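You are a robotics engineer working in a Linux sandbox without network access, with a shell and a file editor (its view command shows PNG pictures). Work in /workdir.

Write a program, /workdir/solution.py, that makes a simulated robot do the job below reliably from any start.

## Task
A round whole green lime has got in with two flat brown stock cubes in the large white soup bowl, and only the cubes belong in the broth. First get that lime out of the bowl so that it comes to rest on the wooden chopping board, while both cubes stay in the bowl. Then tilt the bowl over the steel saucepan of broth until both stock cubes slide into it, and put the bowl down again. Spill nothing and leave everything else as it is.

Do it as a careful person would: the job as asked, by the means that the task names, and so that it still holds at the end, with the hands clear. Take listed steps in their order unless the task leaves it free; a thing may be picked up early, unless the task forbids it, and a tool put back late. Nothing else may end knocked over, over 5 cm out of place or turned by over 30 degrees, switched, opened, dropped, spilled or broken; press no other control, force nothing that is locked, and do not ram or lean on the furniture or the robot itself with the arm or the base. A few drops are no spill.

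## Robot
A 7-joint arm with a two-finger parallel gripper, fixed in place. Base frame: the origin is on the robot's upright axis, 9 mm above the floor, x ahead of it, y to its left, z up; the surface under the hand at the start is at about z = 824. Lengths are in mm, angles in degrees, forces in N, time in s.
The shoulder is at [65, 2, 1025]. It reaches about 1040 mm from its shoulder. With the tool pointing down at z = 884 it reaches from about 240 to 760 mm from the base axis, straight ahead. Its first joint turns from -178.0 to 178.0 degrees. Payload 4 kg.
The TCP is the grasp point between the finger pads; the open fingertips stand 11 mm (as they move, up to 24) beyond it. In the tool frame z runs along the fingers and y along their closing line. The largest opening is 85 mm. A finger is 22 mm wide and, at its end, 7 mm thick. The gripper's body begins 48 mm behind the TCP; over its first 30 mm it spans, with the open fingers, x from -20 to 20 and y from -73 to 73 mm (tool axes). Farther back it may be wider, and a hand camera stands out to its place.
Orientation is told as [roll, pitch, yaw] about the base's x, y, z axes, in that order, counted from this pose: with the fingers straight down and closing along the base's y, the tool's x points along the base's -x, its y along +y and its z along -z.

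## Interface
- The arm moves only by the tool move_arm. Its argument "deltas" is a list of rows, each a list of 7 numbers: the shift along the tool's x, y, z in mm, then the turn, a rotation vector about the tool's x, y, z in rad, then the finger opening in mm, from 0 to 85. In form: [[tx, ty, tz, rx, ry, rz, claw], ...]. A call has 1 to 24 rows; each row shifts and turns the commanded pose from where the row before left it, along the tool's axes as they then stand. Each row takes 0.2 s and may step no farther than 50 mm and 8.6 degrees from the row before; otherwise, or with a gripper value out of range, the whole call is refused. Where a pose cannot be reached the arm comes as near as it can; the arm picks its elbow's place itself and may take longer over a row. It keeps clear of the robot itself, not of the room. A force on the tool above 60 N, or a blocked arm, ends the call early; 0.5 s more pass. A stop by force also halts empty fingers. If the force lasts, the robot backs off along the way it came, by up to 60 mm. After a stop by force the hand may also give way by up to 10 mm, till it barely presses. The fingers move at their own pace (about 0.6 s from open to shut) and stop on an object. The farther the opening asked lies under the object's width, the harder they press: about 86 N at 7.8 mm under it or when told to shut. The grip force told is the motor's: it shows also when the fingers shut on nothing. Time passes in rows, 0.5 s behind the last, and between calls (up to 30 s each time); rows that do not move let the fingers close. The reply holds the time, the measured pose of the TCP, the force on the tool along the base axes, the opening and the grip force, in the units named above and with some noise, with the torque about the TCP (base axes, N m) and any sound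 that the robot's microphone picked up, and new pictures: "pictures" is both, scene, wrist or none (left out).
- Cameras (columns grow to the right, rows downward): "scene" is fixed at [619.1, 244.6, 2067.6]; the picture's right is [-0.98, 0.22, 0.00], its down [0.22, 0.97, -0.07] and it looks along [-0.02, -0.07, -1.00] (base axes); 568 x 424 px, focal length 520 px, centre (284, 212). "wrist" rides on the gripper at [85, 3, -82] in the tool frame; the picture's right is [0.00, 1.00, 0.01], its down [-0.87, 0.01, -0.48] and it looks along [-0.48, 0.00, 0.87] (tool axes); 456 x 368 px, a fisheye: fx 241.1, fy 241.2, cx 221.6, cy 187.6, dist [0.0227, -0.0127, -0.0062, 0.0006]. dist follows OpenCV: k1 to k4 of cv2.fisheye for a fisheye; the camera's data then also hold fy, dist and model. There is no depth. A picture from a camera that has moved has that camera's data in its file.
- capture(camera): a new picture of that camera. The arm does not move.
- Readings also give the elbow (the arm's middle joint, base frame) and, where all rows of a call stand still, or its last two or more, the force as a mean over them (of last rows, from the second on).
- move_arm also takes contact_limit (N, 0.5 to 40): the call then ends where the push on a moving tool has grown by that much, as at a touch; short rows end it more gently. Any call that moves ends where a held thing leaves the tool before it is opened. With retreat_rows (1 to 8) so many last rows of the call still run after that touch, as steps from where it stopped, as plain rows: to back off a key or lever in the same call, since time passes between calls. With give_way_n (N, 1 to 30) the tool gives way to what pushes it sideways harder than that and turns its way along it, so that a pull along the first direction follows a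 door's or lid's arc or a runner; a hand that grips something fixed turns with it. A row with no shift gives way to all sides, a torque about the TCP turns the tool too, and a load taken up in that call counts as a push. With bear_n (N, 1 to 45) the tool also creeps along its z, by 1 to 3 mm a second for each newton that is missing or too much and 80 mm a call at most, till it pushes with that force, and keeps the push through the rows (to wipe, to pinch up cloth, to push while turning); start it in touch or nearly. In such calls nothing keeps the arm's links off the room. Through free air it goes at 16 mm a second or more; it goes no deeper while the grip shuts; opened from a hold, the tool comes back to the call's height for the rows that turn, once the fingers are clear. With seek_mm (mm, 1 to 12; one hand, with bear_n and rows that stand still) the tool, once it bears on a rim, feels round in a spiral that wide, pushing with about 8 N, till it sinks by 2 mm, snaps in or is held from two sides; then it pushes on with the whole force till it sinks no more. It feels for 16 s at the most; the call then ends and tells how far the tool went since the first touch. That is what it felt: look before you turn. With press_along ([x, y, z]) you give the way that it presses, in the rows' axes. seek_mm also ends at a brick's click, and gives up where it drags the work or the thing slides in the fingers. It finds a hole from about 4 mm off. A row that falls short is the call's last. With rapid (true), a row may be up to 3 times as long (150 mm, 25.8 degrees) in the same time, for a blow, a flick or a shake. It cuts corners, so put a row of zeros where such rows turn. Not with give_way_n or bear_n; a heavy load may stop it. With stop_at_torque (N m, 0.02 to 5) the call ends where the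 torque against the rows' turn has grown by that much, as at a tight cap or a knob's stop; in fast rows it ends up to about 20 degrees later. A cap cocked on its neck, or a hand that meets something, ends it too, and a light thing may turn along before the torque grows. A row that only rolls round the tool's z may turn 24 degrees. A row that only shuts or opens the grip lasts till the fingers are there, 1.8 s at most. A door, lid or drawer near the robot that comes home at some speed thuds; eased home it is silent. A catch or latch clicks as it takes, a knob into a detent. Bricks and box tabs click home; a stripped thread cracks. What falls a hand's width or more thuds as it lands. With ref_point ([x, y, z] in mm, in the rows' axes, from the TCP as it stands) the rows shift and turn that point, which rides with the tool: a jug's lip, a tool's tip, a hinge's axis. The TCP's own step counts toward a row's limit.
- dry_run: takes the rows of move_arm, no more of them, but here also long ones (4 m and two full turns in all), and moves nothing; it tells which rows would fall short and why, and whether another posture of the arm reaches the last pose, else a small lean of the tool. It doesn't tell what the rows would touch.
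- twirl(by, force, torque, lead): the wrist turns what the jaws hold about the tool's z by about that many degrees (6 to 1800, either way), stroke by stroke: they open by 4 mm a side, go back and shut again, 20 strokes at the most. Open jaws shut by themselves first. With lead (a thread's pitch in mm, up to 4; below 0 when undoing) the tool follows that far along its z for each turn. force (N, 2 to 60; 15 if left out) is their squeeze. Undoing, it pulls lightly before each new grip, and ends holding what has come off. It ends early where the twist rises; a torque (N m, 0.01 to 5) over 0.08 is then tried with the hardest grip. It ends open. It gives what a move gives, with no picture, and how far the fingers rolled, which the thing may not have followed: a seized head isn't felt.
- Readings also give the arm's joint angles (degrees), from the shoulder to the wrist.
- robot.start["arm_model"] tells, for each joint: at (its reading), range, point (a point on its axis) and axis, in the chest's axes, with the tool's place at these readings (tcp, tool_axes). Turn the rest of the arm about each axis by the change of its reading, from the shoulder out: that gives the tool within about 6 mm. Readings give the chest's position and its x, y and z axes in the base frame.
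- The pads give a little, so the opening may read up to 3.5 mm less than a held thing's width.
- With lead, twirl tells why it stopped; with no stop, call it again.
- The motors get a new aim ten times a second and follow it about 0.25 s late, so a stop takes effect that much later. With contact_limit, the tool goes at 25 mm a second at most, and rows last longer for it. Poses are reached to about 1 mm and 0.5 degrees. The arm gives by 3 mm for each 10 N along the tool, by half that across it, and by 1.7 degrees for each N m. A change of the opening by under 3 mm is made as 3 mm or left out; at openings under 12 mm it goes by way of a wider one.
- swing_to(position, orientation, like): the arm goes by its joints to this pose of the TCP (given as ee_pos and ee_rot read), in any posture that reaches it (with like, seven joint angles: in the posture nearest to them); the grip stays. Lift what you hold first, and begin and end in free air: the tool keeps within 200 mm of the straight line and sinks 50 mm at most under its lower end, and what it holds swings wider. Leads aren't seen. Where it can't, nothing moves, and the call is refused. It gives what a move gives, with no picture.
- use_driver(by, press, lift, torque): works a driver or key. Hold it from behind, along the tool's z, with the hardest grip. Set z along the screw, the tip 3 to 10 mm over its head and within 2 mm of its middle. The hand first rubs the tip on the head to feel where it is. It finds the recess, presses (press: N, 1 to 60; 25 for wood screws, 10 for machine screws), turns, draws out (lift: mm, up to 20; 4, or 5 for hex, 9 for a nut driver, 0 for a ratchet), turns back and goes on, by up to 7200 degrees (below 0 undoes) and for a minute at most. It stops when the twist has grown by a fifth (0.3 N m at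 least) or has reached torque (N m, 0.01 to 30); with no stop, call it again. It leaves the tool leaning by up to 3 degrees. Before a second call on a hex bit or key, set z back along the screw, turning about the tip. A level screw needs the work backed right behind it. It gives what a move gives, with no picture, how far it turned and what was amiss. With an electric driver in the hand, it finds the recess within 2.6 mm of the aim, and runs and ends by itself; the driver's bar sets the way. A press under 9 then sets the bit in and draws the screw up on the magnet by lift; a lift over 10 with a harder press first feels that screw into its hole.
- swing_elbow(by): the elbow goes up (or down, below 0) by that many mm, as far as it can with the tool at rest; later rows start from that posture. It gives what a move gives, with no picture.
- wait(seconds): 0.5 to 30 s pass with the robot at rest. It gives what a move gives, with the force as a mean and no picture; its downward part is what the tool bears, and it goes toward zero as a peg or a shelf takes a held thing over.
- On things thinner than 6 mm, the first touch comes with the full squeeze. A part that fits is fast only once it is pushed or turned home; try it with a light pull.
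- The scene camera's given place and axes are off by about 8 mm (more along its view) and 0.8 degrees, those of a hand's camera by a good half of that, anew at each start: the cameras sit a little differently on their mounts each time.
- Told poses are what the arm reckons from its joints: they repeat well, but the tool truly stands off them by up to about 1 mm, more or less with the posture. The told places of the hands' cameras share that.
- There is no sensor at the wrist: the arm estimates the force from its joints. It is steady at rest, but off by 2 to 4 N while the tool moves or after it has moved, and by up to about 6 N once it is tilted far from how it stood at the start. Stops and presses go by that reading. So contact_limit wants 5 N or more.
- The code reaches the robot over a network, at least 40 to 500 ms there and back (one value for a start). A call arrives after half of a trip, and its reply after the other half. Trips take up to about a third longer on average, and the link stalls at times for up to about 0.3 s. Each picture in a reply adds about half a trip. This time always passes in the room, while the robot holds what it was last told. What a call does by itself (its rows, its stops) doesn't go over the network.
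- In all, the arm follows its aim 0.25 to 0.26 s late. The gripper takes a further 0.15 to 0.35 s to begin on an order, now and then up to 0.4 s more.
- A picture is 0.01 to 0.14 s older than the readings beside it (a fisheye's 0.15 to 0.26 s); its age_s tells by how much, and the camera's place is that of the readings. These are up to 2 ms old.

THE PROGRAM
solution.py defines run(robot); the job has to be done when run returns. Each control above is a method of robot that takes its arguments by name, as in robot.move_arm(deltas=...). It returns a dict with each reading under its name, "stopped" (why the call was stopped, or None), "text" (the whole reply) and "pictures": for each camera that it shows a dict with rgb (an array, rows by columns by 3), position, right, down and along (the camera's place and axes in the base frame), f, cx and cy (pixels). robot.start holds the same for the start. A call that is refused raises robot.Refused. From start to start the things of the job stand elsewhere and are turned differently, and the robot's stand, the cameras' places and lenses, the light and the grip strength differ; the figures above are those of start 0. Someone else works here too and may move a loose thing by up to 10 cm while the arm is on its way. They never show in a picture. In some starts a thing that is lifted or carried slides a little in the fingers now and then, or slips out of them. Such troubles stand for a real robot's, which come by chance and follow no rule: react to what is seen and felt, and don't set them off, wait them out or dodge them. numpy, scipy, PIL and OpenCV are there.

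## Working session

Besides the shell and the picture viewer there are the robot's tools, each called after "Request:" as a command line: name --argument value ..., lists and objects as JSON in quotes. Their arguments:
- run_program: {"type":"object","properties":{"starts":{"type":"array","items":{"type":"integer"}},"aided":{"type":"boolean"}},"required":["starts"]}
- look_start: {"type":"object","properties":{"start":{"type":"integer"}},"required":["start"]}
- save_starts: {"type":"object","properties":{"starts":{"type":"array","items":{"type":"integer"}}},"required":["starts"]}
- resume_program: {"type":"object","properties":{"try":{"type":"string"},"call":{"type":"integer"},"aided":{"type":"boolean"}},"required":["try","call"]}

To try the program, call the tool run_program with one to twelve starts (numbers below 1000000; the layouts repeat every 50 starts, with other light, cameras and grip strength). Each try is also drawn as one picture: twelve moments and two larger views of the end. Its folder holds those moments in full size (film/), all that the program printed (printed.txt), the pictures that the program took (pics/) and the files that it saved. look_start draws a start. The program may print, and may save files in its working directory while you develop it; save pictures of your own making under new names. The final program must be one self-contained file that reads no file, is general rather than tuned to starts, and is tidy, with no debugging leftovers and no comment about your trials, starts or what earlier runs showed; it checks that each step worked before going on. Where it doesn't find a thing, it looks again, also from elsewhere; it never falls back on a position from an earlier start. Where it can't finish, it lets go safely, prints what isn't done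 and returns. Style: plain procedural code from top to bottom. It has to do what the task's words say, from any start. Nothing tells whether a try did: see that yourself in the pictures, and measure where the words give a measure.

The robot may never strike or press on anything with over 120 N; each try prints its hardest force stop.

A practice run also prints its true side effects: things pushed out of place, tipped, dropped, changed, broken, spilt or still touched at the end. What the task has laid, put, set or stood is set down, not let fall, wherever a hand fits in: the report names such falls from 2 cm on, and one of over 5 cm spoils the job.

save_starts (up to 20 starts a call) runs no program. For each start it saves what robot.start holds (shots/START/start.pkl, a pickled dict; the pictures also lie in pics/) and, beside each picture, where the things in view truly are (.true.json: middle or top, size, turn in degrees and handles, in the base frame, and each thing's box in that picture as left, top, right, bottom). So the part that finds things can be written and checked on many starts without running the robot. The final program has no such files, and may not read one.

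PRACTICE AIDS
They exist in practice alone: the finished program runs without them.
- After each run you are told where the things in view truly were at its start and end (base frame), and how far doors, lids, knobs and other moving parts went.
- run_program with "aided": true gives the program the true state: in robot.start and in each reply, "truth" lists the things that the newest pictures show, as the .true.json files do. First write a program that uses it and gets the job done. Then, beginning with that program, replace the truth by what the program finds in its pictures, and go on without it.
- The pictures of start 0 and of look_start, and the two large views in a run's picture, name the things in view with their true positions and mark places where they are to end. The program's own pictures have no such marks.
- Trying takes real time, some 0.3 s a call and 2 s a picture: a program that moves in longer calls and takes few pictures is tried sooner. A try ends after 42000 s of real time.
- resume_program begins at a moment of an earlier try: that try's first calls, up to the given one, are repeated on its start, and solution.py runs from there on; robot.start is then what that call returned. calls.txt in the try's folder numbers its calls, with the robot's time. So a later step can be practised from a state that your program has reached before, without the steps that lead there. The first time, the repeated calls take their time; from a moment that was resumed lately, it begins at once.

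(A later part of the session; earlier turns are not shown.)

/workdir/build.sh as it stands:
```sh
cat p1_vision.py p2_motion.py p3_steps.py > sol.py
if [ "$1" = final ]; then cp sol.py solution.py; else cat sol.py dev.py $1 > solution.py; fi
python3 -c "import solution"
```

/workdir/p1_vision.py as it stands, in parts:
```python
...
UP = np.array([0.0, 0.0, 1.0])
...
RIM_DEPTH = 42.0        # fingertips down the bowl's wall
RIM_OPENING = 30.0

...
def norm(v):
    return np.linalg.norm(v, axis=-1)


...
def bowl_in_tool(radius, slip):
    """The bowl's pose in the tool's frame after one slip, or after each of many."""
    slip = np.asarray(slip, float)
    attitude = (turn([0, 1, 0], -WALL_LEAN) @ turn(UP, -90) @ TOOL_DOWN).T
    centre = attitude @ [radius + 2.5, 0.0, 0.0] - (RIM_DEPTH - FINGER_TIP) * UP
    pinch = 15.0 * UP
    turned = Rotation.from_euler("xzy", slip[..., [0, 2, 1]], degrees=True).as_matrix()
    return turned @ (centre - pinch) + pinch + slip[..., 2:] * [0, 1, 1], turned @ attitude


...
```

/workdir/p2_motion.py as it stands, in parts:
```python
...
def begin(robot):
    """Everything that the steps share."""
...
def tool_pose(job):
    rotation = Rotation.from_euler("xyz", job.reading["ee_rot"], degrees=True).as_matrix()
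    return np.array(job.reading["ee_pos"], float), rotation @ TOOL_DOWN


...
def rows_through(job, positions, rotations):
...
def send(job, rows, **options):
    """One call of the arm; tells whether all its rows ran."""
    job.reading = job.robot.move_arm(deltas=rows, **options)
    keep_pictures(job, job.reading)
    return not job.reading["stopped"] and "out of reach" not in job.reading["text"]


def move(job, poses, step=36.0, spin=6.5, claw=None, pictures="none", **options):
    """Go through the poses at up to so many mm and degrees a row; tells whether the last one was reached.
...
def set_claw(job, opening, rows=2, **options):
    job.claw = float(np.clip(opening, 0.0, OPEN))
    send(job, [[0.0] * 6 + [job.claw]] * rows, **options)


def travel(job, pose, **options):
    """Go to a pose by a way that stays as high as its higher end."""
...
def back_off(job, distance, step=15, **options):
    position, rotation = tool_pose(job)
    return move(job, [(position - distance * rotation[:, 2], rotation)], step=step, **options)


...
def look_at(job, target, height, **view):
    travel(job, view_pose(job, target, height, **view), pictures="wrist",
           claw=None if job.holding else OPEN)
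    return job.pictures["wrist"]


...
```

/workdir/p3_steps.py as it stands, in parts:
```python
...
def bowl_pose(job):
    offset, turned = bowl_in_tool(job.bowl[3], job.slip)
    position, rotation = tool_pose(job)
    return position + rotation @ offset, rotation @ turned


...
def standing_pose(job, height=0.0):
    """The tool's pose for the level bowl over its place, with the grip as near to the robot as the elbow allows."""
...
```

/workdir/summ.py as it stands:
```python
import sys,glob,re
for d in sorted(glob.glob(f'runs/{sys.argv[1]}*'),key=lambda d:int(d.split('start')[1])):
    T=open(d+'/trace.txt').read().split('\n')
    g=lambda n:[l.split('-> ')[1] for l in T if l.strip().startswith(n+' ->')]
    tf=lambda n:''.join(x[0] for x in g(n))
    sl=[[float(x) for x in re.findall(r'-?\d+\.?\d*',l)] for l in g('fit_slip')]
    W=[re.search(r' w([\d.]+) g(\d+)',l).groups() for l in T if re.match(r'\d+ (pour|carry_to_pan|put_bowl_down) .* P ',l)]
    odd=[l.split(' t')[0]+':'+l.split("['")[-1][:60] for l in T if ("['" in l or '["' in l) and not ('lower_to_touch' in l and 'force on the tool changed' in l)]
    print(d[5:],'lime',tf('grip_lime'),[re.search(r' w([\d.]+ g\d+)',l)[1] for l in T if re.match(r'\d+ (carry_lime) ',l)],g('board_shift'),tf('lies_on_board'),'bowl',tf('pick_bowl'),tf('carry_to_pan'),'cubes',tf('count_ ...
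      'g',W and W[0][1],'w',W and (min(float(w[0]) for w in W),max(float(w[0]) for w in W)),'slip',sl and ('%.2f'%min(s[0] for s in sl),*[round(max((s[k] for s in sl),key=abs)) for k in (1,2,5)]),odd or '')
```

```bash
cd /workdir && for f in $(grep -l -E "^CFG|ft_torque'\]\)$" runs/*/solution.py); do d=$(dirname $f); echo "== $d"; grep -h "^CFG" $f | cut -c1-200; head -c 2600 $d/printed.txt | tr -s ' ' | cut -c1-220; done; for r in 022 026; do python3 summ.py $r 2>/dev/null| sed -E 's/lime .* bowl/bowl/' | cut -c1-150; grep -h -E "^RIM_DEPTH" runs/${r}_start10/solution.py; done
```

```text
== runs/004_start4
CFG=[(17,0,24,0,80),(17,0,33,0,80),(15,0,16,0,80),(17,0,24,20,80),(17,0,33,20,80),(17,0,24,-15,80),(17,0,33,-15,80),(17,0,24,0,45),(17,0,33,0,45),(17,20,30,0,80),(17,20,24,0,80)]
Traceback (most recent call last):
 File "solution.py", line 54, in run
 try: job(robot)
 ~~~^^^^^^^
 File "solution.py", line 62, in job
 c0,rad=rim()
 ^^^
NameError: name 'rim' is not defined
== runs/005_start4
CFG=[(17,0,24,0,80),(17,0,33,0,80),(15,0,16,0,80),(17,0,24,20,80),(17,0,33,20,80),(17,0,24,-15,80),(17,0,33,-15,80),(17,0,24,0,45),(17,0,33,0,45),(17,20,30,0,80),(17,20,24,0,80)]
(17, 0, 24, 0, 80) w11.6 g96 [ 2 -2 -2] t2 w11.6 F-6.5| [3 0 0] t100 w11.6 F-6.0| [3 0 0] t100 w11.6 F-5.9| [ 2 -2 0] t1 w11.6 F-6.5|
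(17, 0, 33, 0, 80) w11.2 g97 [ 3 -1 -4] t2 w11.2 F-5.3| [ 3 -1 -1] t101 w11.2 F-6.6| [ 3 -1 -1] t101 w11.2 F-6.6| [ 1 -1 -2] t2 w11.2 F-4.8|
(15, 0, 16, 0, 80) w4.4 g94 [-2 -1 -8] t4 w4.4 F-6.8| [-2 -9 1] t88 w4.4 F-5.4| [-2 -9 1] t89 w4.4 F-5.3| [ -5 -10 -2] t12 w4.4 F-4.5|
(17, 0, 24, 20, 80) w10.0 g96 [2 1 0] t1 w10.0 F-6.0| [ 2 -21 -4] t75 w4.1 F-6.5| [ 2 -21 -4] t75 w4.1 F-6.2| [ 2 -22 -4] t26 w4.1 F-6.5|
(17, 0, 33, 20, 80) w11.6 g97 [ 2 0 -4] t2 w11.6 F-6.9| [ 3 1 -1] t101 w11.6 F-7.3| [ 3 1 -2] t101 w11.6 F-7.2| [ 0 -1 -2] t2 w11.6 F-7.1|
(17, 0, 24, -15, 80) w10.4 g96 [ 1 -2 -6] t2 w3.2 F-7.3| [ 0 0 -7] t101 w3.2 F-6.4| [ 0 0 -7] t101 w3.2 F-6.4| [ 1 1 -5] t2 w3.2 F-6.2|
(17, 0, 33, -15, 80) w10.0 g97 [ 3 -1 -6] t3 w10.0 F-4.9| [ 3 -2 -2] t100 w10.0 F-6.2| [ 3 -2 -2] t100 w10.0 F-6.1| [ 0 0 -2] t2 w10.0 F-4.9|
(17, 0, 24, 0, 45) w11.2 g96 [ 1 -1 -2] t2 w11.2 F-6.7| [ 16 -16 12] t57 w11.2 F-5.7| [ 17 -16 11] t57 w11.2 F-6.0| [-18 19 14] t58 w11.2 F-6.4|
(17, 0, 33, 0, 45) w10.9 g96 [ 3 -1 -5] t3 w10.9 F-7.5| [ 21 -20 15] t47 w10.9 F-6.2| [ 22 -20 15] t47 w10.9 F-6.3| [-13 14 2] t37 w10.9 F-6.0|
(17, 20, 30, 0, 80) w10.4 g97 [ 1 -3 5] t4 w10.4 F-5.3| [ 4 -9 5] t83 w10.4 F-4.7| [ 5 -10 6] t83 w10.4 F-4.5| [-2 29 26] t83 w10.4 F-4.6|
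(17, 20, 24, 0, 80) w10.0 g96 [ 1 -3 6] t4 w10.0 F-7.1| [ 4 -11 8] t80 w10.0 F-7.2| [ 4 -12 7] t80 w10.0 F-7.2| [-3 27 24] t81 w10.0 F-7.0|
== runs/006_start4
CFG=[(17,0,d,a,70) for d in (28,37) for a in (-12,-4,4,12)]+[(21,0,33,0,70),(13,0,33,0,70)]
(17, 0, 28, -12, 70) w10.4 g97 [ 3 0 -8] t3 w10.4 F-5.3| [ 2 1 -1] t100 w10.4 F-8.0| [2 1 0] t101 w10.4 F-8.0| [1 1 0] t2 w10.4 F-7.1|
(17, 0, 28, -4, 70) w11.6 g96 [ 2 0 -2] t2 w11.6 F-6.7| [1 0 0] t100 w11.6 F-6.0| [1 0 0] t100 w11.6 F-5.9| [2 1 0] t2 w11.6 F-5.9|
(17, 0, 28, 4, 70) w10.9 g96 [ 3 -1 -4] t2 w10.9 F-4.5| [ 3 -2 0] t100 w10.9 F-7.4| [ 3 -2 0] t100 w10.9 F-7.4| [ 0 -1 -2] t2 w10.9 F-7.5|
(17, 0, 28, 12, 70) w11.2 g96 [ 3 0 -4] t2 w11.2 F-6.3| [ 2 0 -1] t100 w11.2 F-5.9| [ 2 0 -1] t100 w11.2 F-5.5| [ 1 0 -2] t2 w11.2 F-4.5|
(17, 0, 37, -12, 70) w11.2 g97 [ 3 0 -14] t5 w10.9 F-5.4| [ 3 0 -3] t100 w10.9 F-6.4| [ 3 -1 -2] t100 w10.9 F-6.3| [ 1 -1 -2] t4 w10.9 F-6.3|
(17, 0, 37, -4, 70) w12.1 g96 [ 4 0 -12] t5 w12.1 F-6.8| [ 3 -1 -3] t101 w12.1 F-6.4| [ 3 -1 -3] t101 w12.1 F-5.4| [ 0 -1 -2] t3 w12.1 F-4.5|
(17, 0, 37, 4, 70) w11.2 g96 [ 1 -2 -16] t6 w10.9 F-6.9| [ 2 -1 -3] t101 w11.2 F-4.1| [ 2 -1 -3] t101 w11.2 F-4.4| [-1 -2 -4] t4 w10.9 F-7.2|
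(17, 0, 37, 12, 70) w12.1 g97 [ 2 1 -12] t4 w12.1 F-6.1| [ 2 0 -3] t100 w12.1 F-5.5| [ 2 0 -3] t100 w12.1 F-6.6| [ 1 0 -4] t3 w12.1 F-7.7|
(21, 0, 33, 0, 70) w11.2 g96 [ 3 -1 8] t3 w11.2 F-5.4| [ 5 -2 3] t99 w11.2 F-6.7| [ 5 -2 3] t99 w11.2 F-6.7| [ 5 -3 4] t2 w11.2 F-4.3|
(13, 0, 33, 0, 70) w10.9 g97 [ 2 -2 -18] t8 w10.4 F-5.3| [-1 -2 -7] t103 w10.4 F-7.4| [ 0 -2 -6] t102 w10.4 F-7.4| [-1 -1 -6] t6 w10.4 F-4.6|
== runs/008_start2
CFG=[(19.5,31,1),(19.5,37,1),(25,31,3),(25,37,3),(30,37,5),(30,44,5),(25,44,3),(35,44,7),(35,52,7)]
(19.5, 31) w11.1 g26 [ 1 -2 1] t1 w11.1 g25 | w11.1 g18 [ 0 -1 1] t0 w11.1 g18 | w10.8 g19 [0 0 2] t1 w10.8 g19 |
(19.5, 37) w11.1 g26 [ 0 0 -2] t1 w11.1 g26 | w11.6 g25 [ 0 1 -3] t2 w11.1 g26 | w11.1 g18 [-1 -1 -3] t2 w11.1 g17 |
(25, 31) w0.0 g20 [ 0 0 -25] t0 w0.0 g21 | w5.9 g0 [ 0 0 -25] t0 w5.9 g0 | w5.9 g0 [ 0 0 -25] t0 w5.9 g0 |
(25, 37) w0.0 g21 [ 0 0 -25] t0 w0.0 g21 | w5.9 g0 [ 0 0 -25] t0 w5.9 g0 | w5.9 g0 [ 0 0 -25] t0 w5.9 g0 |
(30, 37) w0.0 g21 [ 0 0 -25] t0 w0.0 g20 | w5.9 g0 [ 0 0 -25] t0 w5.9 g0 | w5.9 g0 [ 0 0 -25] t0 w5.9 g0 |
(30, 44) w0.0 g20 [ 0 0 -25] t0 w0.0 g21 | w5.9 g0 [ 0 0 -25] t0 w5.9 g0 | w5.9 g0 [ 0 0 -25] t0 w5.9 g0 |
(25, 44) w0.0 g21 [ 0 0 -25] t0 w0.0 g20 | w5.9 g0 [ 0 0 -25] t0 w5.9 g0 | w5.9 g0 [ 0 0 -25] t0 w5.9 g0 |
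(35, 44) w0.0 g21 [ 0 0 -25] t0 w0.0 g20 | w5.9 g0 [ 0 0 -25] t0 w5.9 g0 | w5.9 g0 [ 0 0 -25] t0 w5.9 g0 |
(35, 52) w0.0 g21 [ 0 0 -25] t0 w0.0 g21 | w5.9 g0 [ 0 0 -25] t0 w5.9 g0 | w5.9 g0 [ 0 0 -25] t0 w5.9 g0 |
== runs/009_start2
76.5 [0, 0, 0] 10.8 25.9 1 [ 68. 15. -25.] [0.0, 0.11, -0.11]
78.6 [0, 0, 30] 10.8 25.9 1 [ 68. 15. -24.] [0.0, 0.11, 0.01]
80.4 [0, 0, 60] 10.8 26.0 1 [ 68. 15. -24.] [0.26, 0.23, 0.01]
83.1 [0, 0, 120] 10.8 25.7 1 [ 69. 16. -25.] [0.0, 0.1, -0.07]
86.2 [70, 40, 120] 10.8 26.0 0 [ 68. 15. -25.] [-0.03, 0.07, 0.04]
89.5 [140, 80, 130] 10.8 25.8 0 [ 68. 16. -24.] [-0.15, 0.01, -0.01]
92.8 [210, 120, 140] 10.8 25.9 1 [ 68. 16. -24.] [-0.09, -0.02, 0.0]
96.2 [275, 165, 150] 10.8 26.0 0 [ 68. 15. -25.] [0.05, -0.09, -0.02]
99.5 [210, 120, 140] 10.8 25.3 0 [ 68. 16. -25.] [-0.08, 0.41, -0.01]
103.6 25 10.8 26.1 0 [ 68. 16. -25.]
108.5 25 10.8 25.7 0 [ 68. 16. -25.]
112.5 35 10.0 25.5 1 [ 70. 16. -29.]
116.4 35 10.0 25.4 1 [ 70. 17. -30.]
119.7 49 10.0 26.1 1 [ 69. 16. -29.]
123.5 49 10.0 25.8 1 [ 70. 16. -30.]
022_start5 bowl T T cubes 20 F spill F g 85 w (3.3, 10.6) slip ('0.60', -6, 3, 18) 
022_start10 bowl T T cubes 20 F spill F g 58 w (9.6, 12.0) slip ('0.55', -5, -4, -8) 
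022_start13 bowl T T cubes 20 F spill F g 53 w (9.7, 12.0) slip ('0.55', -4, 2, -8) 
022_start17 bowl T T cubes 20  spill F g 81 w (3.2, 10.0) slip ('0.59', -16, -14, 22) ['44 lower_to_touch:out of reach, approached as far as the arm c
022_start18 bowl T T cubes 20 F spill F g 46 w (12.5, 12.5) slip ('0.54', -2, 2, -7) ['15 squeeze_lime:stopped in row 3: the held thing left the tool;
022_start19 bowl T T cubes 20 F spill F g 86 w (12.3, 12.9) slip ('0.57', -2, -3, -5) 
022_start55 bowl T T cubes 20 F spill F g 68 w (12.0, 12.0) slip ('0.59', -1, 1, -3) 
022_start63 bowl T T cubes 20 F spill F g 73 w (12.0, 12.0) slip ('0.62', 2, -1, -6) 
RIM_DEPTH = 42.0        # fingertips down the bowl's wall
026_start5 bowl T T cubes 20 F spill F g 84 w (11.2, 11.9) slip ('0.55', -2, -2, -4) 
026_start10 bowl T T cubes 20 F spill F g 58 w (9.6, 9.9) slip ('0.56', -6, 4, 14) ['18 lower_to_touch:stopped in row 10: the held thing left the tool
026_start12 bowl T T cubes 20 F spill F g 74 w (10.4, 12.0) slip ('0.62', -4, 4, 3) 
026_start13 bowl T T cubes 20 TF spill F g 54 w (9.7, 11.2) slip ('0.59', -7, -6, 13) ['16 squeeze_lime:stopped in row 3: the held thing left the tool
026_start17 bowl T T cubes 20 F spill F g 80 w (9.7, 9.7) slip ('0.57', -6, -4, 11) ['15 squeeze_lime:stopped in row 3: the held thing left the tool; 
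026_start51 bowl T T cubes 20 F spill F g 46 w (9.7, 12.9) slip ('0.67', -5, -3, 7) ['18 lower_to_touch:stopped in row 5: the held thing left the tool
026_start52 bowl T T cubes 20 F spill F g 36 w (9.6, 11.8) slip ('0.55', -4, 2, -5) 
026_start54 bowl T T cubes 20 F spill F g 29 w (10.0, 12.4) slip ('0.63', -5, 2, 6) ['31 squeeze_lime:stopped in row 2: the held thing left the tool; 
026_start56 bowl T T cubes 20 F spill F g 22 w (12.0, 12.0) slip ('0.54', 2, 2, -7) 
026_start57 bowl T T cubes 20 F spill F g 32 w (10.8, 11.3) slip ('0.60', 2, 2, -7) ['16 squeeze_lime:stopped in row 2: the held thing left the tool; 
026_start58 bowl T T cubes 20 F spill F g 87 w (9.6, 11.5) slip ('0.66', -6, -3, 8) 
026_start59 bowl T T cubes 20 F spill F g 42 w (11.6, 11.6) slip ('0.54', 2, 2, -7) 
RIM_DEPTH = 42.0        # fingertips down the bowl's wall
```

```bash
cd /workdir && sed -i 's/\[radius + 2.5, 0.0, 0.0\]/[radius + RIM_OFFSET, 0.0, 0.0]/' p1_vision.py && sed -i 's/^RIM_OPENING = 30.0/RIM_OFFSET = 2.5        # of the tool'"'"'s axis, outside the rim\nRIM_OPENING = 30.0/' p1_vision.py && grep -n RIM_OFFSET p*.py && cat > exp6.py <<'E'

def _exp(robot):
    global RIM_DEPTH,WALL_LEAN,RIM_OFFSET
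    job=begin(robot)
    def tb(): return next((t for t in job.reading.get('truth') or [] if t['name']=='soup bowl'),None)
    b=tb(); print(b)
    job.bowl=np.array([*b['centre'][:2],b['centre'][2]+b['size'][2]/2,b['size'][0]/2]); h=b['size'][2]/2
    def rep():
        t=tb()
        if not t: return 'none w%.1f|'%job.reading['width']
        c,A=bowl_pose(job); e=A.T@(np.array(t['centre'])-(c-A[:,2]*h))
        return '%s t%.0f w%.1f g%.0f |'%(np.round(e).astype(int),t['tilt'],job.reading['width'],job.reading['grip_force'])
    for WALL_LEAN,RIM_DEPTH,RIM_OFFSET in CFG:
        job.slip=np.zeros(5); look_at(job,job.bowl,200); job.bowl[:2]=tb()['centre'][:2]
        p,R=standing_pose(job); above=(p-75*R[:,2],R)
        travel(job,above,claw=RIM_OPENING)
        move(job,[(p,R)],step=5,contact_limit=7,pictures='wrist'); out=['short %.1f'%norm(tool_pose(job)[0]-p),rep()]
        set_claw(job,0,pictures='wrist'); out.append(rep()); job.holding='bowl'
        move(job,[(p+30*UP,R)],step=8,pictures='wrist'); out.append(rep())
        move(job,[(p,R)],step=5); job.holding=None
        set_claw(job,RIM_OPENING); back_off(job,30,step=2); back_off(job,45)
        print((WALL_LEAN,RIM_DEPTH,RIM_OFFSET),*out)
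_run=_exp
CFG=[(24.5,42,2.5),(24.5,48,2.5),(28,47,4.3),(28,52,4.3),(31,50,6),(31,55,6),(35,55,8.5)]
E
sh build.sh exp6.py; grep -n "^4[01] " runs/042_start38/trace.txt | cut -c1-100
```

```text
p1_vision.py:40:RIM_OFFSET = 2.5        # of the tool's axis, outside the rim
p1_vision.py:353:    centre = attitude @ [radius + RIM_OFFSET, 0.0, 0.0] - (RIM_DEPTH - FINGER_TIP) * UP
72:40 locate_pan t72 [ 597.7  394.4 1113.9] F[-2  0  2] w85.3 g0 j[ 31  43 -17  33  12  90  90] P 
75:41 locate_bowl t75 [406.2  97.8 992.4] F[-1 -1  2] w85.3 g0 j[  4  11 -14 105   3  64  96] P 
```

Request:
resume_program --try "042_start38" --call 41 --aided true

```text
start 38: the program ran to its end; ended at 237 s after 63 calls; force stops 0; side effects: none; picture: runs/043_start38/film.png
truly, at the start (base frame, mm): lime middle [389.0, 130.0, 873.0], turned -89.0 degrees; chopping board top [638.0, 43.0, 859.0], turned -85.0 degrees; soup bowl middle [387.0, 146.0, 870.0], turned -93.0 degrees; saucepan middle [589.0, 511.0, 892.0], turned 87.0 degrees; stock cube middle [400.0, 158.0, 852.0], turned -95.0 degrees; stock cube middle [374.0, 158.0, 852.0], turned -80.0 degrees; four zone key middle [313.0, 405.0, 843.0], slid to -0.0 (shut 0.0, open 1.0); three zone key middle [315.0, 447.0, 843.0], slid to -0.0 (shut 0.0, open 1.0); two zone key middle [317.0, 488.0, 843.0], slid to -0.0 (shut 0.0, open 1.0); one zone key middle [319.0, 530.0, 843.0], slid to -0.0 (shut 0.0, open 1.0)
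truly, at the end (base frame, mm): lime middle [719.0, -75.0, 882.0], turned -92.0 degrees; chopping board top [638.0, 43.0, 859.0], turned -85.0 degrees; soup bowl middle [389.0, 152.0, 870.0], turned -91.0 degrees; saucepan middle [589.0, 511.0, 892.0], turned 87.0 degrees; stock cube middle [408.0, 153.0, 852.0], turned -84.0 degrees; stock cube middle [385.0, 150.0, 852.0], turned -83.0 degrees; four zone key middle [313.0, 405.0, 843.0], slid to -0.0 (shut 0.0, open 1.0); spring onion middle [520.0, 104.0, 867.0], turned -85.0 degrees; three zone key middle [315.0, 447.0, 843.0], slid to -0.0 (shut 0.0, open 1.0); top utensil unit drawer middle [441.0, 68.0, 727.0], slid to 0.0 (shut 0.0, open 439.0); spring onion middle [559.0, 90.0, 867.0], turned -85.0 degrees; teaspoon middle [573.0, 194.0, 866.0], turned -5.0 degrees; two zone key middle [317.0, 488.0, 843.0], slid to -0.0 (shut 0.0, open 1.0); ginger piece middle [622.0, 127.0, 871.0], turned -85.0 degrees; one zone key middle [319.0, 530.0, 843.0], slid to -0.0 (shut 0.0, open 1.0); spring onion leaf middle [587.0, -6.0, 863.0], turned to 0.0 degrees (shut -70.0, open 70.0)
truly, parts that move: four zone key slides from 0 (shut) to 1 (open) mm: -0 at the start, -0 to -0 on the way, -0 at the end; three zone key slides from 0 (shut) to 1 (open) mm: -0 at the start, -0 to -0 on the way, -0 at the end; two zone key slides from 0 (shut) to 1 (open) mm: -0 at the start, -0 to -0 on the way, -0 at the end; one zone key slides from 0 (shut) to 1 (open) mm: -0 at the start, -0 to -0 on the way, -0 at the end; spring onion leaf turns from -70 (shut) to 70 (open) degrees: 0 at the start, 0 to 0 on the way, 0 at the end; spring onion leaf turns from -70 (shut) to 70 (open) degrees: 0 at the start, 0 to 0 on the way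, 0 at the end; spring onion leaf turns from -70 (shut) to 70 (open) degrees: -0 at the start, -0 to -0 on the way, 0 at the end; spring onion leaf turns from -70 (shut) to 70 (open) degrees: 0 at the start, 0 to 0 on the way, 0 at the end
{'name': 'soup bowl', 'centre': [387.0, 146.0, 870.0], 'size': [139.0, 136.0, 63.0], 'yaw': -93.0, 'tilt': 0, 'foot_top_z': [839.0, 902.0]}
(24.5, 42, 2.5) short 1.2 [-1  0  1] t0 w30.3 g0 | [0 1 1] t0 w11.6 g24 | [0 1 2] t1 w11.6 g24 |
(24.5, 48, 2.5) short 1.8 [-1  0 -2] t0 w30.3 g0 | [ 0  0 -2] t0 w11.2 g24 | [ -2   0 -10] t10 w13.3 g23 |
(28, 47, 4.3) short 0.5 [0 0 0] t0 w30.3 g0 | [-1  1  2] t1 w11.2 g23 | [-2  2 -2] t2 w11.9 g23 |
(28, 52, 4.3) short 0.9 [-1  0  1] t0 w29.6 g0 | [-1  0 -1] t0 w11.6 g24 | [ -5   1 -15] t14 w15.3 g20 |
(31, 50, 6) short 0.3 [0 0 0] t0 w30.3 g0 | [0 1 2] t1 w13.3 g22 | [ -6   0 -11] t11 w16.0 g20 |
(31, 55, 6) short 1.2 [0 1 1] t0 w30.3 g0 | [-1  0  1] t0 w13.3 g23 | [ -5   0 -12] t11 w16.3 g19 |
(35, 55, 8.5) short 0.8 [ 0 -1  0] t0 w30.3 g0 | [-1  0  1] t0 w14.3 g22 | [-3  1 -8] t7 w16.3 g20 |
```

```bash
cd /workdir && python3 - <<'E'
s=open('exp6.py').read()
s=s.replace('''        move(job,[(p,R)],step=5); job.holding=None
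''','''        for a in (15,30,49):
            send(job,rows_through(job,[p+(30+k*a)*UP for k in (1,1,0,0,1,0,1,0,0,0)],[R]*10),pictures='wrist'); out.append(rep())
            if tb() and tb()['tilt']>7: break
        move(job,[(p,R)],step=5); job.holding=None
''').replace("out=['short %.1f'%norm(tool_pose(job)[0]-p),rep()]","out=['%.1f'%((tool_pose(job)[0]-p)@R[:,2])]")
s=s[:s.index('CFG=[')]+'CFG=[(24.5,42,2.5),(27,42,3.5),(22,39,1.5),(24.5,39,2.5),(27,39,3.5),(22,36,1.5),(24.5,36,2.5),(20,32,1),(23,32,2)]\n'
open('exp6.py','w').write(s)
E
sh build.sh exp6.py
```

```text
(no output)
```

Request:
resume_program --try "042_start38" --call 41 --aided true

```text
start 38: the program ran to its end; ended at 353 s after 103 calls; force stops 0; side effects: none; picture: runs/044_start38/film.png
truly, at the start (base frame, mm): lime middle [389.0, 130.0, 873.0], turned -89.0 degrees; chopping board top [638.0, 43.0, 859.0], turned -85.0 degrees; soup bowl middle [387.0, 146.0, 870.0], turned -93.0 degrees; saucepan middle [589.0, 511.0, 892.0], turned 87.0 degrees; stock cube middle [400.0, 158.0, 852.0], turned -95.0 degrees; stock cube middle [374.0, 158.0, 852.0], turned -80.0 degrees; four zone key middle [313.0, 405.0, 843.0], slid to -0.0 (shut 0.0, open 1.0); three zone key middle [315.0, 447.0, 843.0], slid to -0.0 (shut 0.0, open 1.0); two zone key middle [317.0, 488.0, 843.0], slid to -0.0 (shut 0.0, open 1.0); one zone key middle [319.0, 530.0, 843.0], slid to -0.0 (shut 0.0, open 1.0)
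truly, at the end (base frame, mm): lime middle [719.0, -75.0, 882.0], turned -92.0 degrees; chopping board top [638.0, 43.0, 859.0], turned -85.0 degrees; soup bowl middle [350.0, 172.0, 870.0], turned -86.0 degrees; saucepan middle [589.0, 511.0, 892.0], turned 87.0 degrees; stock cube middle [367.0, 181.0, 852.0], turned -57.0 degrees; stock cube middle [358.0, 156.0, 852.0], turned -27.0 degrees; four zone key middle [313.0, 405.0, 843.0], slid to -0.0 (shut 0.0, open 1.0); three zone key middle [315.0, 447.0, 843.0], slid to -0.0 (shut 0.0, open 1.0); spring onion middle [520.0, 104.0, 867.0], turned -85.0 degrees; two zone key middle [317.0, 488.0, 843.0], slid to -0.0 (shut 0.0, open 1.0); top utensil unit drawer middle [441.0, 68.0, 727.0], slid to 0.0 (shut 0.0, open 439.0); spring onion middle [559.0, 90.0, 867.0], turned -85.0 degrees; teaspoon middle [573.0, 194.0, 866.0], turned -5.0 degrees; one zone key middle [319.0, 530.0, 843.0], slid to -0.0 (shut 0.0, open 1.0); ginger piece middle [622.0, 127.0, 871.0], turned -85.0 degrees; spring onion leaf middle [587.0, -6.0, 863.0], turned to 0.0 degrees (shut -70.0, open 70.0)
truly, parts that move: four zone key slides from 0 (shut) to 1 (open) mm: -0 at the start, -0 to -0 on the way, -0 at the end; three zone key slides from 0 (shut) to 1 (open) mm: -0 at the start, -0 to -0 on the way, -0 at the end; two zone key slides from 0 (shut) to 1 (open) mm: -0 at the start, -0 to -0 on the way, -0 at the end; one zone key slides from 0 (shut) to 1 (open) mm: -0 at the start, -0 to -0 on the way, -0 at the end; spring onion leaf turns from -70 (shut) to 70 (open) degrees: 0 at the start, 0 to 0 on the way, 0 at the end; spring onion leaf turns from -70 (shut) to 70 (open) degrees: 0 at the start, 0 to 0 on the way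, 0 at the end; spring onion leaf turns from -70 (shut) to 70 (open) degrees: 0 at the start, 0 to 0 on the way, 0 at the end; top utensil unit drawer slides from 0 (shut) to 439 (open) mm: 0 at the start, 0 to 0 on the way, 0 at the end
{'name': 'soup bowl', 'centre': [387.0, 146.0, 870.0], 'size': [139.0, 136.0, 63.0], 'yaw': -93.0, 'tilt': 0, 'foot_top_z': [839.0, 902.0]}
(24.5, 42, 2.5) -0.8 [0 1 0] t0 w11.9 g23 | [0 2 0] t1 w12.2 g24 | [ 0  2 -1] t0 w12.2 g23 | [-1  1 -4] t3 w13.6 g23 | [ -7   1 -21] t18 w17.7 g23 |
(27, 42, 3.5) 0.2 [0 1 3] t0 w11.9 g24 | [  7   1 -18] t1 w12.2 g25 | [  8   1 -18] t0 w12.2 g23 | [  7   3 -30] t3 w5.1 g22 | [-11   3 -29] t0 w0.0 g20 |
(22, 39, 1.5) -0.7 [0 0 0] t0 w10.9 g24 | [1 1 0] t0 w11.2 g24 | [ 1  1 -1] t0 w11.2 g24 | [-2  2 -8] t6 w13.3 g24 | [ -9   2 -23] t19 w16.7 g24 |
(24.5, 39, 2.5) 0.1 [ 0 -1  3] t0 w11.2 g24 | [0 0 2] t1 w11.2 g24 | [-1 -1  0] t1 w11.6 g24 | [ -5  -1 -11] t10 w14.3 g24 |
(27, 39, 3.5) -0.4 [1 1 2] t1 w11.9 g23 | [ 0  0 -1] t1 w11.9 g24 | [-1  1 -4] t3 w13.3 g23 | [ -6   1 -17] t13 w16.3 g24 |
(22, 36, 1.5) 0.5 [0 1 1] t0 w10.5 g24 | [0 0 1] t1 w10.5 g24 | [1 1 1] t1 w10.5 g23 | [-1  0 -7] t6 w12.2 g24 | [ -9   0 -23] t18 w16.3 g24 |
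(24.5, 36, 2.5) 0.4 [0 0 2] t1 w11.2 g23 | [0 0 0] t1 w11.2 g24 | [-1  0 -1] t1 w11.6 g24 | [ -6   0 -15] t13 w15.6 g24 |
(20, 32, 1) 0.8 [0 1 2] t0 w11.2 g24 | [0 1 2] t1 w11.2 g24 | [0 1 1] t0 w11.2 g23 | [-1  0 -2] t3 w12.2 g24 | [ -6   1 -16] t13 w15.6 g24 |
(23, 32, 2) -0.1 [1 1 4] t2 w11.2 g24 | [-12   2 -25] t21 w18.4 g23 | [ -8   2 -21] t17 w17.3 g24 |
```

```bash
cd /workdir && sh build.sh final && md5sum solution.py && diff final_v1.py solution.py; awk 'length>120' solution.py; python3 -m pyflakes solution.py 2>&1 | head -3
```

```text
85f577064e2b38bab64ca63d8f09c9c0  solution.py
39a40
> RIM_OFFSET = 2.5        # of the tool's axis, outside the rim
329,331c330,333
<     wood = [is_brown(colours(pic, level_grid(around, half, cell))[0]).astype(np.float32)
<             for pic, half in ((before, wide), (after, narrow))]
<     best = cv2.minMaxLoc(cv2.matchTemplate(*wood, cv2.TM_SQDIFF))[2]
---
>     old = is_brown(colours(before, level_grid(around, wide, cell))[0], 0.1)
>     rgb, inside = colours(after, level_grid(around, narrow, cell))
>     old, new, inside = (image.astype(np.float32) for image in (old, is_brown(rgb, 0.1), inside))
>     best = cv2.minMaxLoc(cv2.matchTemplate(old, new, cv2.TM_SQDIFF, mask=inside))[2]
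351c353
<     centre = attitude @ [radius + 2.5, 0.0, 0.0] - (RIM_DEPTH - FINGER_TIP) * UP
---
>     centre = attitude @ [radius + RIM_OFFSET, 0.0, 0.0] - (RIM_DEPTH - FINGER_TIP) * UP
432c434
<     job = SimpleNamespace(robot=robot, reading=start, claw=OPEN, holding=None, doubts=0, pictures={},
---
>     job = SimpleNamespace(robot=robot, reading=start, claw=OPEN, holding=None, home=None, doubts=0, pictures={},
827,831c829,834
<         if room > 20:
<             pic = look_at(job, spot, 280)
<             spot, room = free_spot(job, pic, spot, 300)
<             if room > LIME_ROOM:
<                 return spot, pic
---
>         for half in (300, 100):
>             if room > 20:
>                 pic = look_at(job, spot, 280)
>                 spot, room = free_spot(job, pic, spot, half)
>         if room > LIME_ROOM:
>             return spot, pic
949a953
>     job.home = job.home or tuple(job.bowl[:2])
1037c1041
<     """Set the bowl back where it stood and let go of it.
---
>     """Set the bowl back where it was first gripped and let go of it.
1040a1045
>     job.bowl[:2] = job.home
python3.13: No module named pyflakes
```

Request:
run_program --starts '[44,45,46,47,48,49,238,305,417,513,600,734]'

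```text
start 44: the program ran to its end; ended at 176 s after 66 calls; force stops 0; side effects: none; picture: runs/045_start44/film.png
truly, at the start (base frame, mm): lime middle [401.0, 27.0, 883.0], turned -97.0 degrees; chopping board top [673.0, -77.0, 866.0], turned -106.0 degrees; soup bowl middle [403.0, 48.0, 877.0], turned -97.0 degrees; saucepan middle [574.0, 343.0, 900.0], turned -171.0 degrees; stock cube middle [420.0, 50.0, 858.0], turned -97.0 degrees; stock cube middle [387.0, 54.0, 858.0], turned -95.0 degrees; spring onion leaf middle [607.0, -105.0, 870.0], turned to 0.0 degrees (shut -70.0, open 70.0); lemongrass stalk middle [454.0, -290.0, 849.0], turned 11.0 degrees; spring onion middle [583.0, 25.0, 874.0], turned -106.0 degrees; spring onion leaf middle [616.0, -101.0, 869.0], turned to 0.0 degrees (shut -70.0, open 70.0); spring onion leaf middle [628.0, -125.0, 874.0], turned to -0.1 degrees (shut -70.0, open 70.0); spring onion middle [615.0, -3.0, 874.0], turned -106.0 degrees; spring onion leaf middle [636.0, -121.0, 868.0], turned to -0.0 degrees (shut -70.0, open 70.0); spring onion leaf middle [645.0, -126.0, 875.0], turned to -0.0 degrees (shut -70.0, open 70.0); spring onion leaf middle [654.0, -100.0, 870.0], turned to 0.0 degrees (shut -70.0, open 70.0)
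truly, at the end (base frame, mm): lime middle [703.0, -219.0, 890.0], turned -111.0 degrees; chopping board top [673.0, -77.0, 866.0], turned -106.0 degrees; soup bowl middle [410.0, 45.0, 877.0], turned -97.0 degrees; saucepan middle [574.0, 343.0, 900.0], turned -171.0 degrees; spring onion leaf middle [645.0, -126.0, 875.0], turned to -0.0 degrees (shut -70.0, open 70.0); lime half middle [775.0, -102.0, 907.0], turned -107.0 degrees; spring onion leaf middle [628.0, -125.0, 874.0], turned to -0.0 degrees (shut -70.0, open 70.0); spring onion leaf middle [636.0, -121.0, 868.0], turned to 0.0 degrees (shut -70.0, open 70.0); spring onion leaf middle [654.0, -100.0, 870.0], turned to 0.0 degrees (shut -70.0, open 70.0); garlic clove middle [714.0, -385.0, 858.0], turned -77.0 degrees; glass citrus juicer middle [767.0, -106.0, 890.0], turned 115.0 degrees; spring onion leaf middle [607.0, -105.0, 870.0], turned to 0.0 degrees (shut -70.0, open 70.0); garlic clove middle [662.0, -396.0, 858.0], turned -132.0 degrees; spring onion leaf middle [616.0, -101.0, 869.0], turned to 0.0 degrees (shut -70.0, open 70.0); side plate middle [687.0, -401.0, 854.0], turned -97.0 degrees; garlic clove middle [697.0, -418.0, 858.0], turned 33.0 degrees
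truly, parts that move: spring onion leaf turns from -70 (shut) to 70 (open) degrees: 0 at the start, 0 to 0 on the way, 0 at the end; spring onion leaf turns from -70 (shut) to 70 (open) degrees: 0 at the start, 0 to 0 on the way, 0 at the end; spring onion leaf turns from -70 (shut) to 70 (open) degrees: -0.1 at the start, -0.1 to -0 on the way, -0 at the end; spring onion leaf turns from -70 (shut) to 70 (open) degrees: -0 at the start, -0 to -0 on the way, 0 at the end; spring onion leaf turns from -70 (shut) to 70 (open) degrees: -0 at the start, -0 to -0 on the way, -0 at the end; spring onion leaf turns from -70 (shut) to 70 (open) degrees: 0 at the start, 0 to 0 on the way, 0 at the end; four zone key slides from 0 (shut) to 1 (open) mm: -0 at the start, -0 to -0 on the way, -0 at the end; top utensil unit drawer slides from 0 (shut) to 449 (open) mm: 0 at the start, 0 to 0 on the way, 0 at the end

start 45: the program ran to its end; ended at 151 s after 62 calls; force stops 0; side effects: none; picture: runs/045_start45/film.png
truly, at the start (base frame, mm): lime middle [346.0, 85.0, 890.0], turned -88.0 degrees; chopping board top [614.0, 12.0, 879.0], turned -93.0 degrees; soup bowl middle [346.0, 102.0, 890.0], turned -90.0 degrees; saucepan middle [516.0, 412.0, 913.0], turned 172.0 degrees; stock cube middle [361.0, 112.0, 871.0], turned -106.0 degrees; stock cube middle [332.0, 112.0, 871.0], turned -73.0 degrees; spring onion middle [504.0, 90.0, 887.0], turned -93.0 degrees; spring onion middle [541.0, 70.0, 887.0], turned -93.0 degrees; teaspoon middle [571.0, 174.0, 886.0], turned -13.0 degrees; ginger piece middle [610.0, 99.0, 889.0], turned -93.0 degrees; spring onion leaf middle [556.0, -31.0, 883.0], turned to 0.0 degrees (shut -70.0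, open 70.0); spring onion leaf middle [564.0, -25.0, 882.0], turned to 0.0 degrees (shut -70.0, open 70.0); small sauce bowl middle [684.0, 116.0, 896.0], turned -93.0 degrees; spring onion leaf middle [601.0, -16.0, 883.0], turned to 0.0 degrees (shut -70.0, open 70.0); spring onion leaf middle [581.0, -45.0, 887.0], turned to -0.1 degrees (shut -70.0, open 70.0); oak chopping board middle [614.0, 12.0, 868.0], turned -93.0 degrees
truly, at the end (base frame, mm): lime middle [676.0, -126.0, 900.0], turned -96.0 degrees; chopping board top [614.0, 12.0, 879.0], turned -93.0 degrees; soup bowl middle [353.0, 101.0, 890.0], turned -86.0 degrees; saucepan middle [516.0, 412.0, 913.0], turned 172.0 degrees; garlic clove middle [707.0, -294.0, 871.0], turned -70.0 degrees; garlic clove middle [655.0, -311.0, 871.0], turned -125.0 degrees; side plate middle [681.0, -313.0, 867.0], turned -90.0 degrees; spring onion leaf middle [599.0, -42.0, 888.0], turned to -0.0 degrees (shut -70.0, open 70.0); lime half middle [719.0, 10.0, 920.0], turned -94.0 degrees; garlic clove middle [693.0, -329.0, 871.0], turned 40.0 degrees; spring onion leaf middle [581.0, -45.0, 887.0], turned to -0.0 degrees (shut -70.0, open 70.0); spring onion leaf middle [589.0, -40.0, 881.0], turned to -0.0 degrees (shut -70.0, open 70.0); glass citrus juicer middle [713.0, 5.0, 903.0], turned 128.0 degrees; spring onion leaf middle [601.0, -16.0, 883.0], turned to 0.0 degrees (shut -70.0, open 70.0); spring onion leaf middle [564.0, -25.0, 882.0], turned to 0.0 degrees (shut -70.0, open 70.0); spring onion leaf middle [556.0, -31.0, 883.0], turned to 0.0 degrees (shut -70.0, open 70.0)
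truly, parts that move: spring onion leaf turns from -70 (shut) to 70 (open) degrees: 0 at the start, 0 to 0 on the way, 0 at the end; spring onion leaf turns from -70 (shut) to 70 (open) degrees: 0 at the start, 0 to 0 on the way, 0 at the end; spring onion leaf turns from -70 (shut) to 70 (open) degrees: 0 at the start, 0 to 0 on the way, 0 at the end; spring onion leaf turns from -70 (shut) to 70 (open) degrees: -0.1 at the start, -0.1 to -0 on the way, -0 at the end; spring onion leaf turns from -70 (shut) to 70 (open) degrees: -0.1 at the start, -0.1 to -0 on the way, -0 at the end; spring onion leaf turns from -70 (shut) to 70 (open) degrees: -0.1 at the start, -0.1 to -0 on the way, -0 at the end; four zone key slides from 0 (shut) to 1 (open) mm: -0 at the start, -0 to -0 on the way, -0 at the end; stock box lid turns from 0 (shut) to 150 (open) degrees: -0 at the start, -0 to -0 on the way, -0 at the end

start 46: the program ran to its end; ended at 155 s after 61 calls; force stops 0; side effects: none; picture: runs/045_start46/film.png
truly, at the start (base frame, mm): lime middle [433.0, 49.0, 883.0], turned -97.0 degrees; chopping board top [688.0, -43.0, 870.0], turned -86.0 degrees; soup bowl middle [435.0, 71.0, 881.0], turned -95.0 degrees; saucepan middle [631.0, 395.0, 904.0], turned 124.0 degrees; stock cube middle [452.0, 72.0, 862.0], turned -97.0 degrees; stock cube middle [418.0, 75.0, 862.0], turned -95.0 degrees; spring onion middle [571.0, 21.0, 878.0], turned -86.0 degrees; spring onion middle [610.0, 6.0, 878.0], turned -87.0 degrees; spring onion leaf middle [636.0, -91.0, 874.0], turned to 0.0 degrees (shut -70.0, open 70.0); spring onion leaf middle [644.0, -84.0, 873.0], turned to 0.0 degrees (shut -70.0, open 70.0); lemongrass stalk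 middle [551.0, -271.0, 854.0], turned -11.0 degrees; spring onion leaf middle [663.0, -102.0, 878.0], turned to -0.1 degrees (shut -70.0, open 70.0)
truly, at the end (base frame, mm): lime middle [621.0, -176.0, 890.0], turned -106.0 degrees; chopping board top [688.0, -43.0, 870.0], turned -86.0 degrees; soup bowl middle [438.0, 68.0, 881.0], turned -86.0 degrees; saucepan middle [631.0, 395.0, 904.0], turned 124.0 degrees; spring onion leaf middle [663.0, -102.0, 878.0], turned to -0.0 degrees (shut -70.0, open 70.0); spring onion leaf middle [636.0, -91.0, 874.0], turned to 0.0 degrees (shut -70.0, open 70.0); lemongrass stalk middle [551.0, -271.0, 854.0], turned -11.0 degrees; spring onion leaf middle [679.0, -98.0, 879.0], turned to -0.0 degrees (shut -70.0, open 70.0); spring onion leaf middle [644.0, -84.0, 873.0], turned to 0.0 degrees (shut -70.0, open 70.0); spring onion leaf middle [669.0, -96.0, 873.0], turned to -0.0 degrees (shut -70.0, open 70.0); lemongrass stalk middle [538.0, -314.0, 854.0], turned -6.0 degrees; spring onion leaf middle [678.0, -71.0, 874.0], turned to -0.0 degrees (shut -70.0, open 70.0); garlic clove middle [705.0, -357.0, 862.0], turned -130.0 degrees; small garnish bowl middle [564.0, -394.0, 867.0], turned -95.0 degrees; oak chopping board middle [688.0, -43.0, 860.0], turned -86.0 degrees; pressed lime half middle [476.0, -373.0, 864.0], turned -25.0 degrees
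truly, parts that move: spring onion leaf turns from -70 (shut) to 70 (open) degrees: 0 at the start, 0 to 0 on the way, 0 at the end; spring onion leaf turns from -70 (shut) to 70 (open) degrees: 0 at the start, 0 to 0 on the way, 0 at the end; spring onion leaf turns from -70 (shut) to 70 (open) degrees: -0.1 at the start, -0.1 to -0 on the way, -0 at the end; spring onion leaf turns from -70 (shut) to 70 (open) degrees: 0 at the start, 0 to 0 on the way, -0 at the end; spring onion leaf turns from -70 (shut) to 70 (open) degrees: -0.1 at the start, -0.1 to -0 on the way, -0 at the end; spring onion leaf turns from -70 (shut) to 70 (open) degrees: -0.1 at the start, -0.1 to -0 on the way, -0 at the end; four zone key slides from 0 (shut) to 1 (open) mm: -0 at the start, -0 to -0 on the way, -0 at the end; three zone key slides from 0 (shut) to 1 (open) mm: -0 at the start, -0 to -0 on the way, -0 at the end

start 47: the program ran to its end; ended at 150 s after 62 calls; force stops 0; side effects: none; picture: runs/045_start47/film.png
truly, at the start (base frame, mm): lime middle [419.0, 115.0, 900.0], turned -88.0 degrees; chopping board top [689.0, 65.0, 882.0], turned -89.0 degrees; soup bowl middle [418.0, 137.0, 894.0], turned -88.0 degrees; saucepan middle [615.0, 475.0, 917.0], turned 87.0 degrees; stock cube middle [434.0, 138.0, 875.0], turned -88.0 degrees; stock cube middle [402.0, 137.0, 875.0], turned -88.0 degrees; lemongrass stalk middle [551.0, -191.0, 866.0], turned 17.0 degrees; lemongrass stalk middle [558.0, -236.0, 866.0], turned 8.0 degrees; pressed lime half middle [511.0, -307.0, 877.0], turned -18.0 degrees
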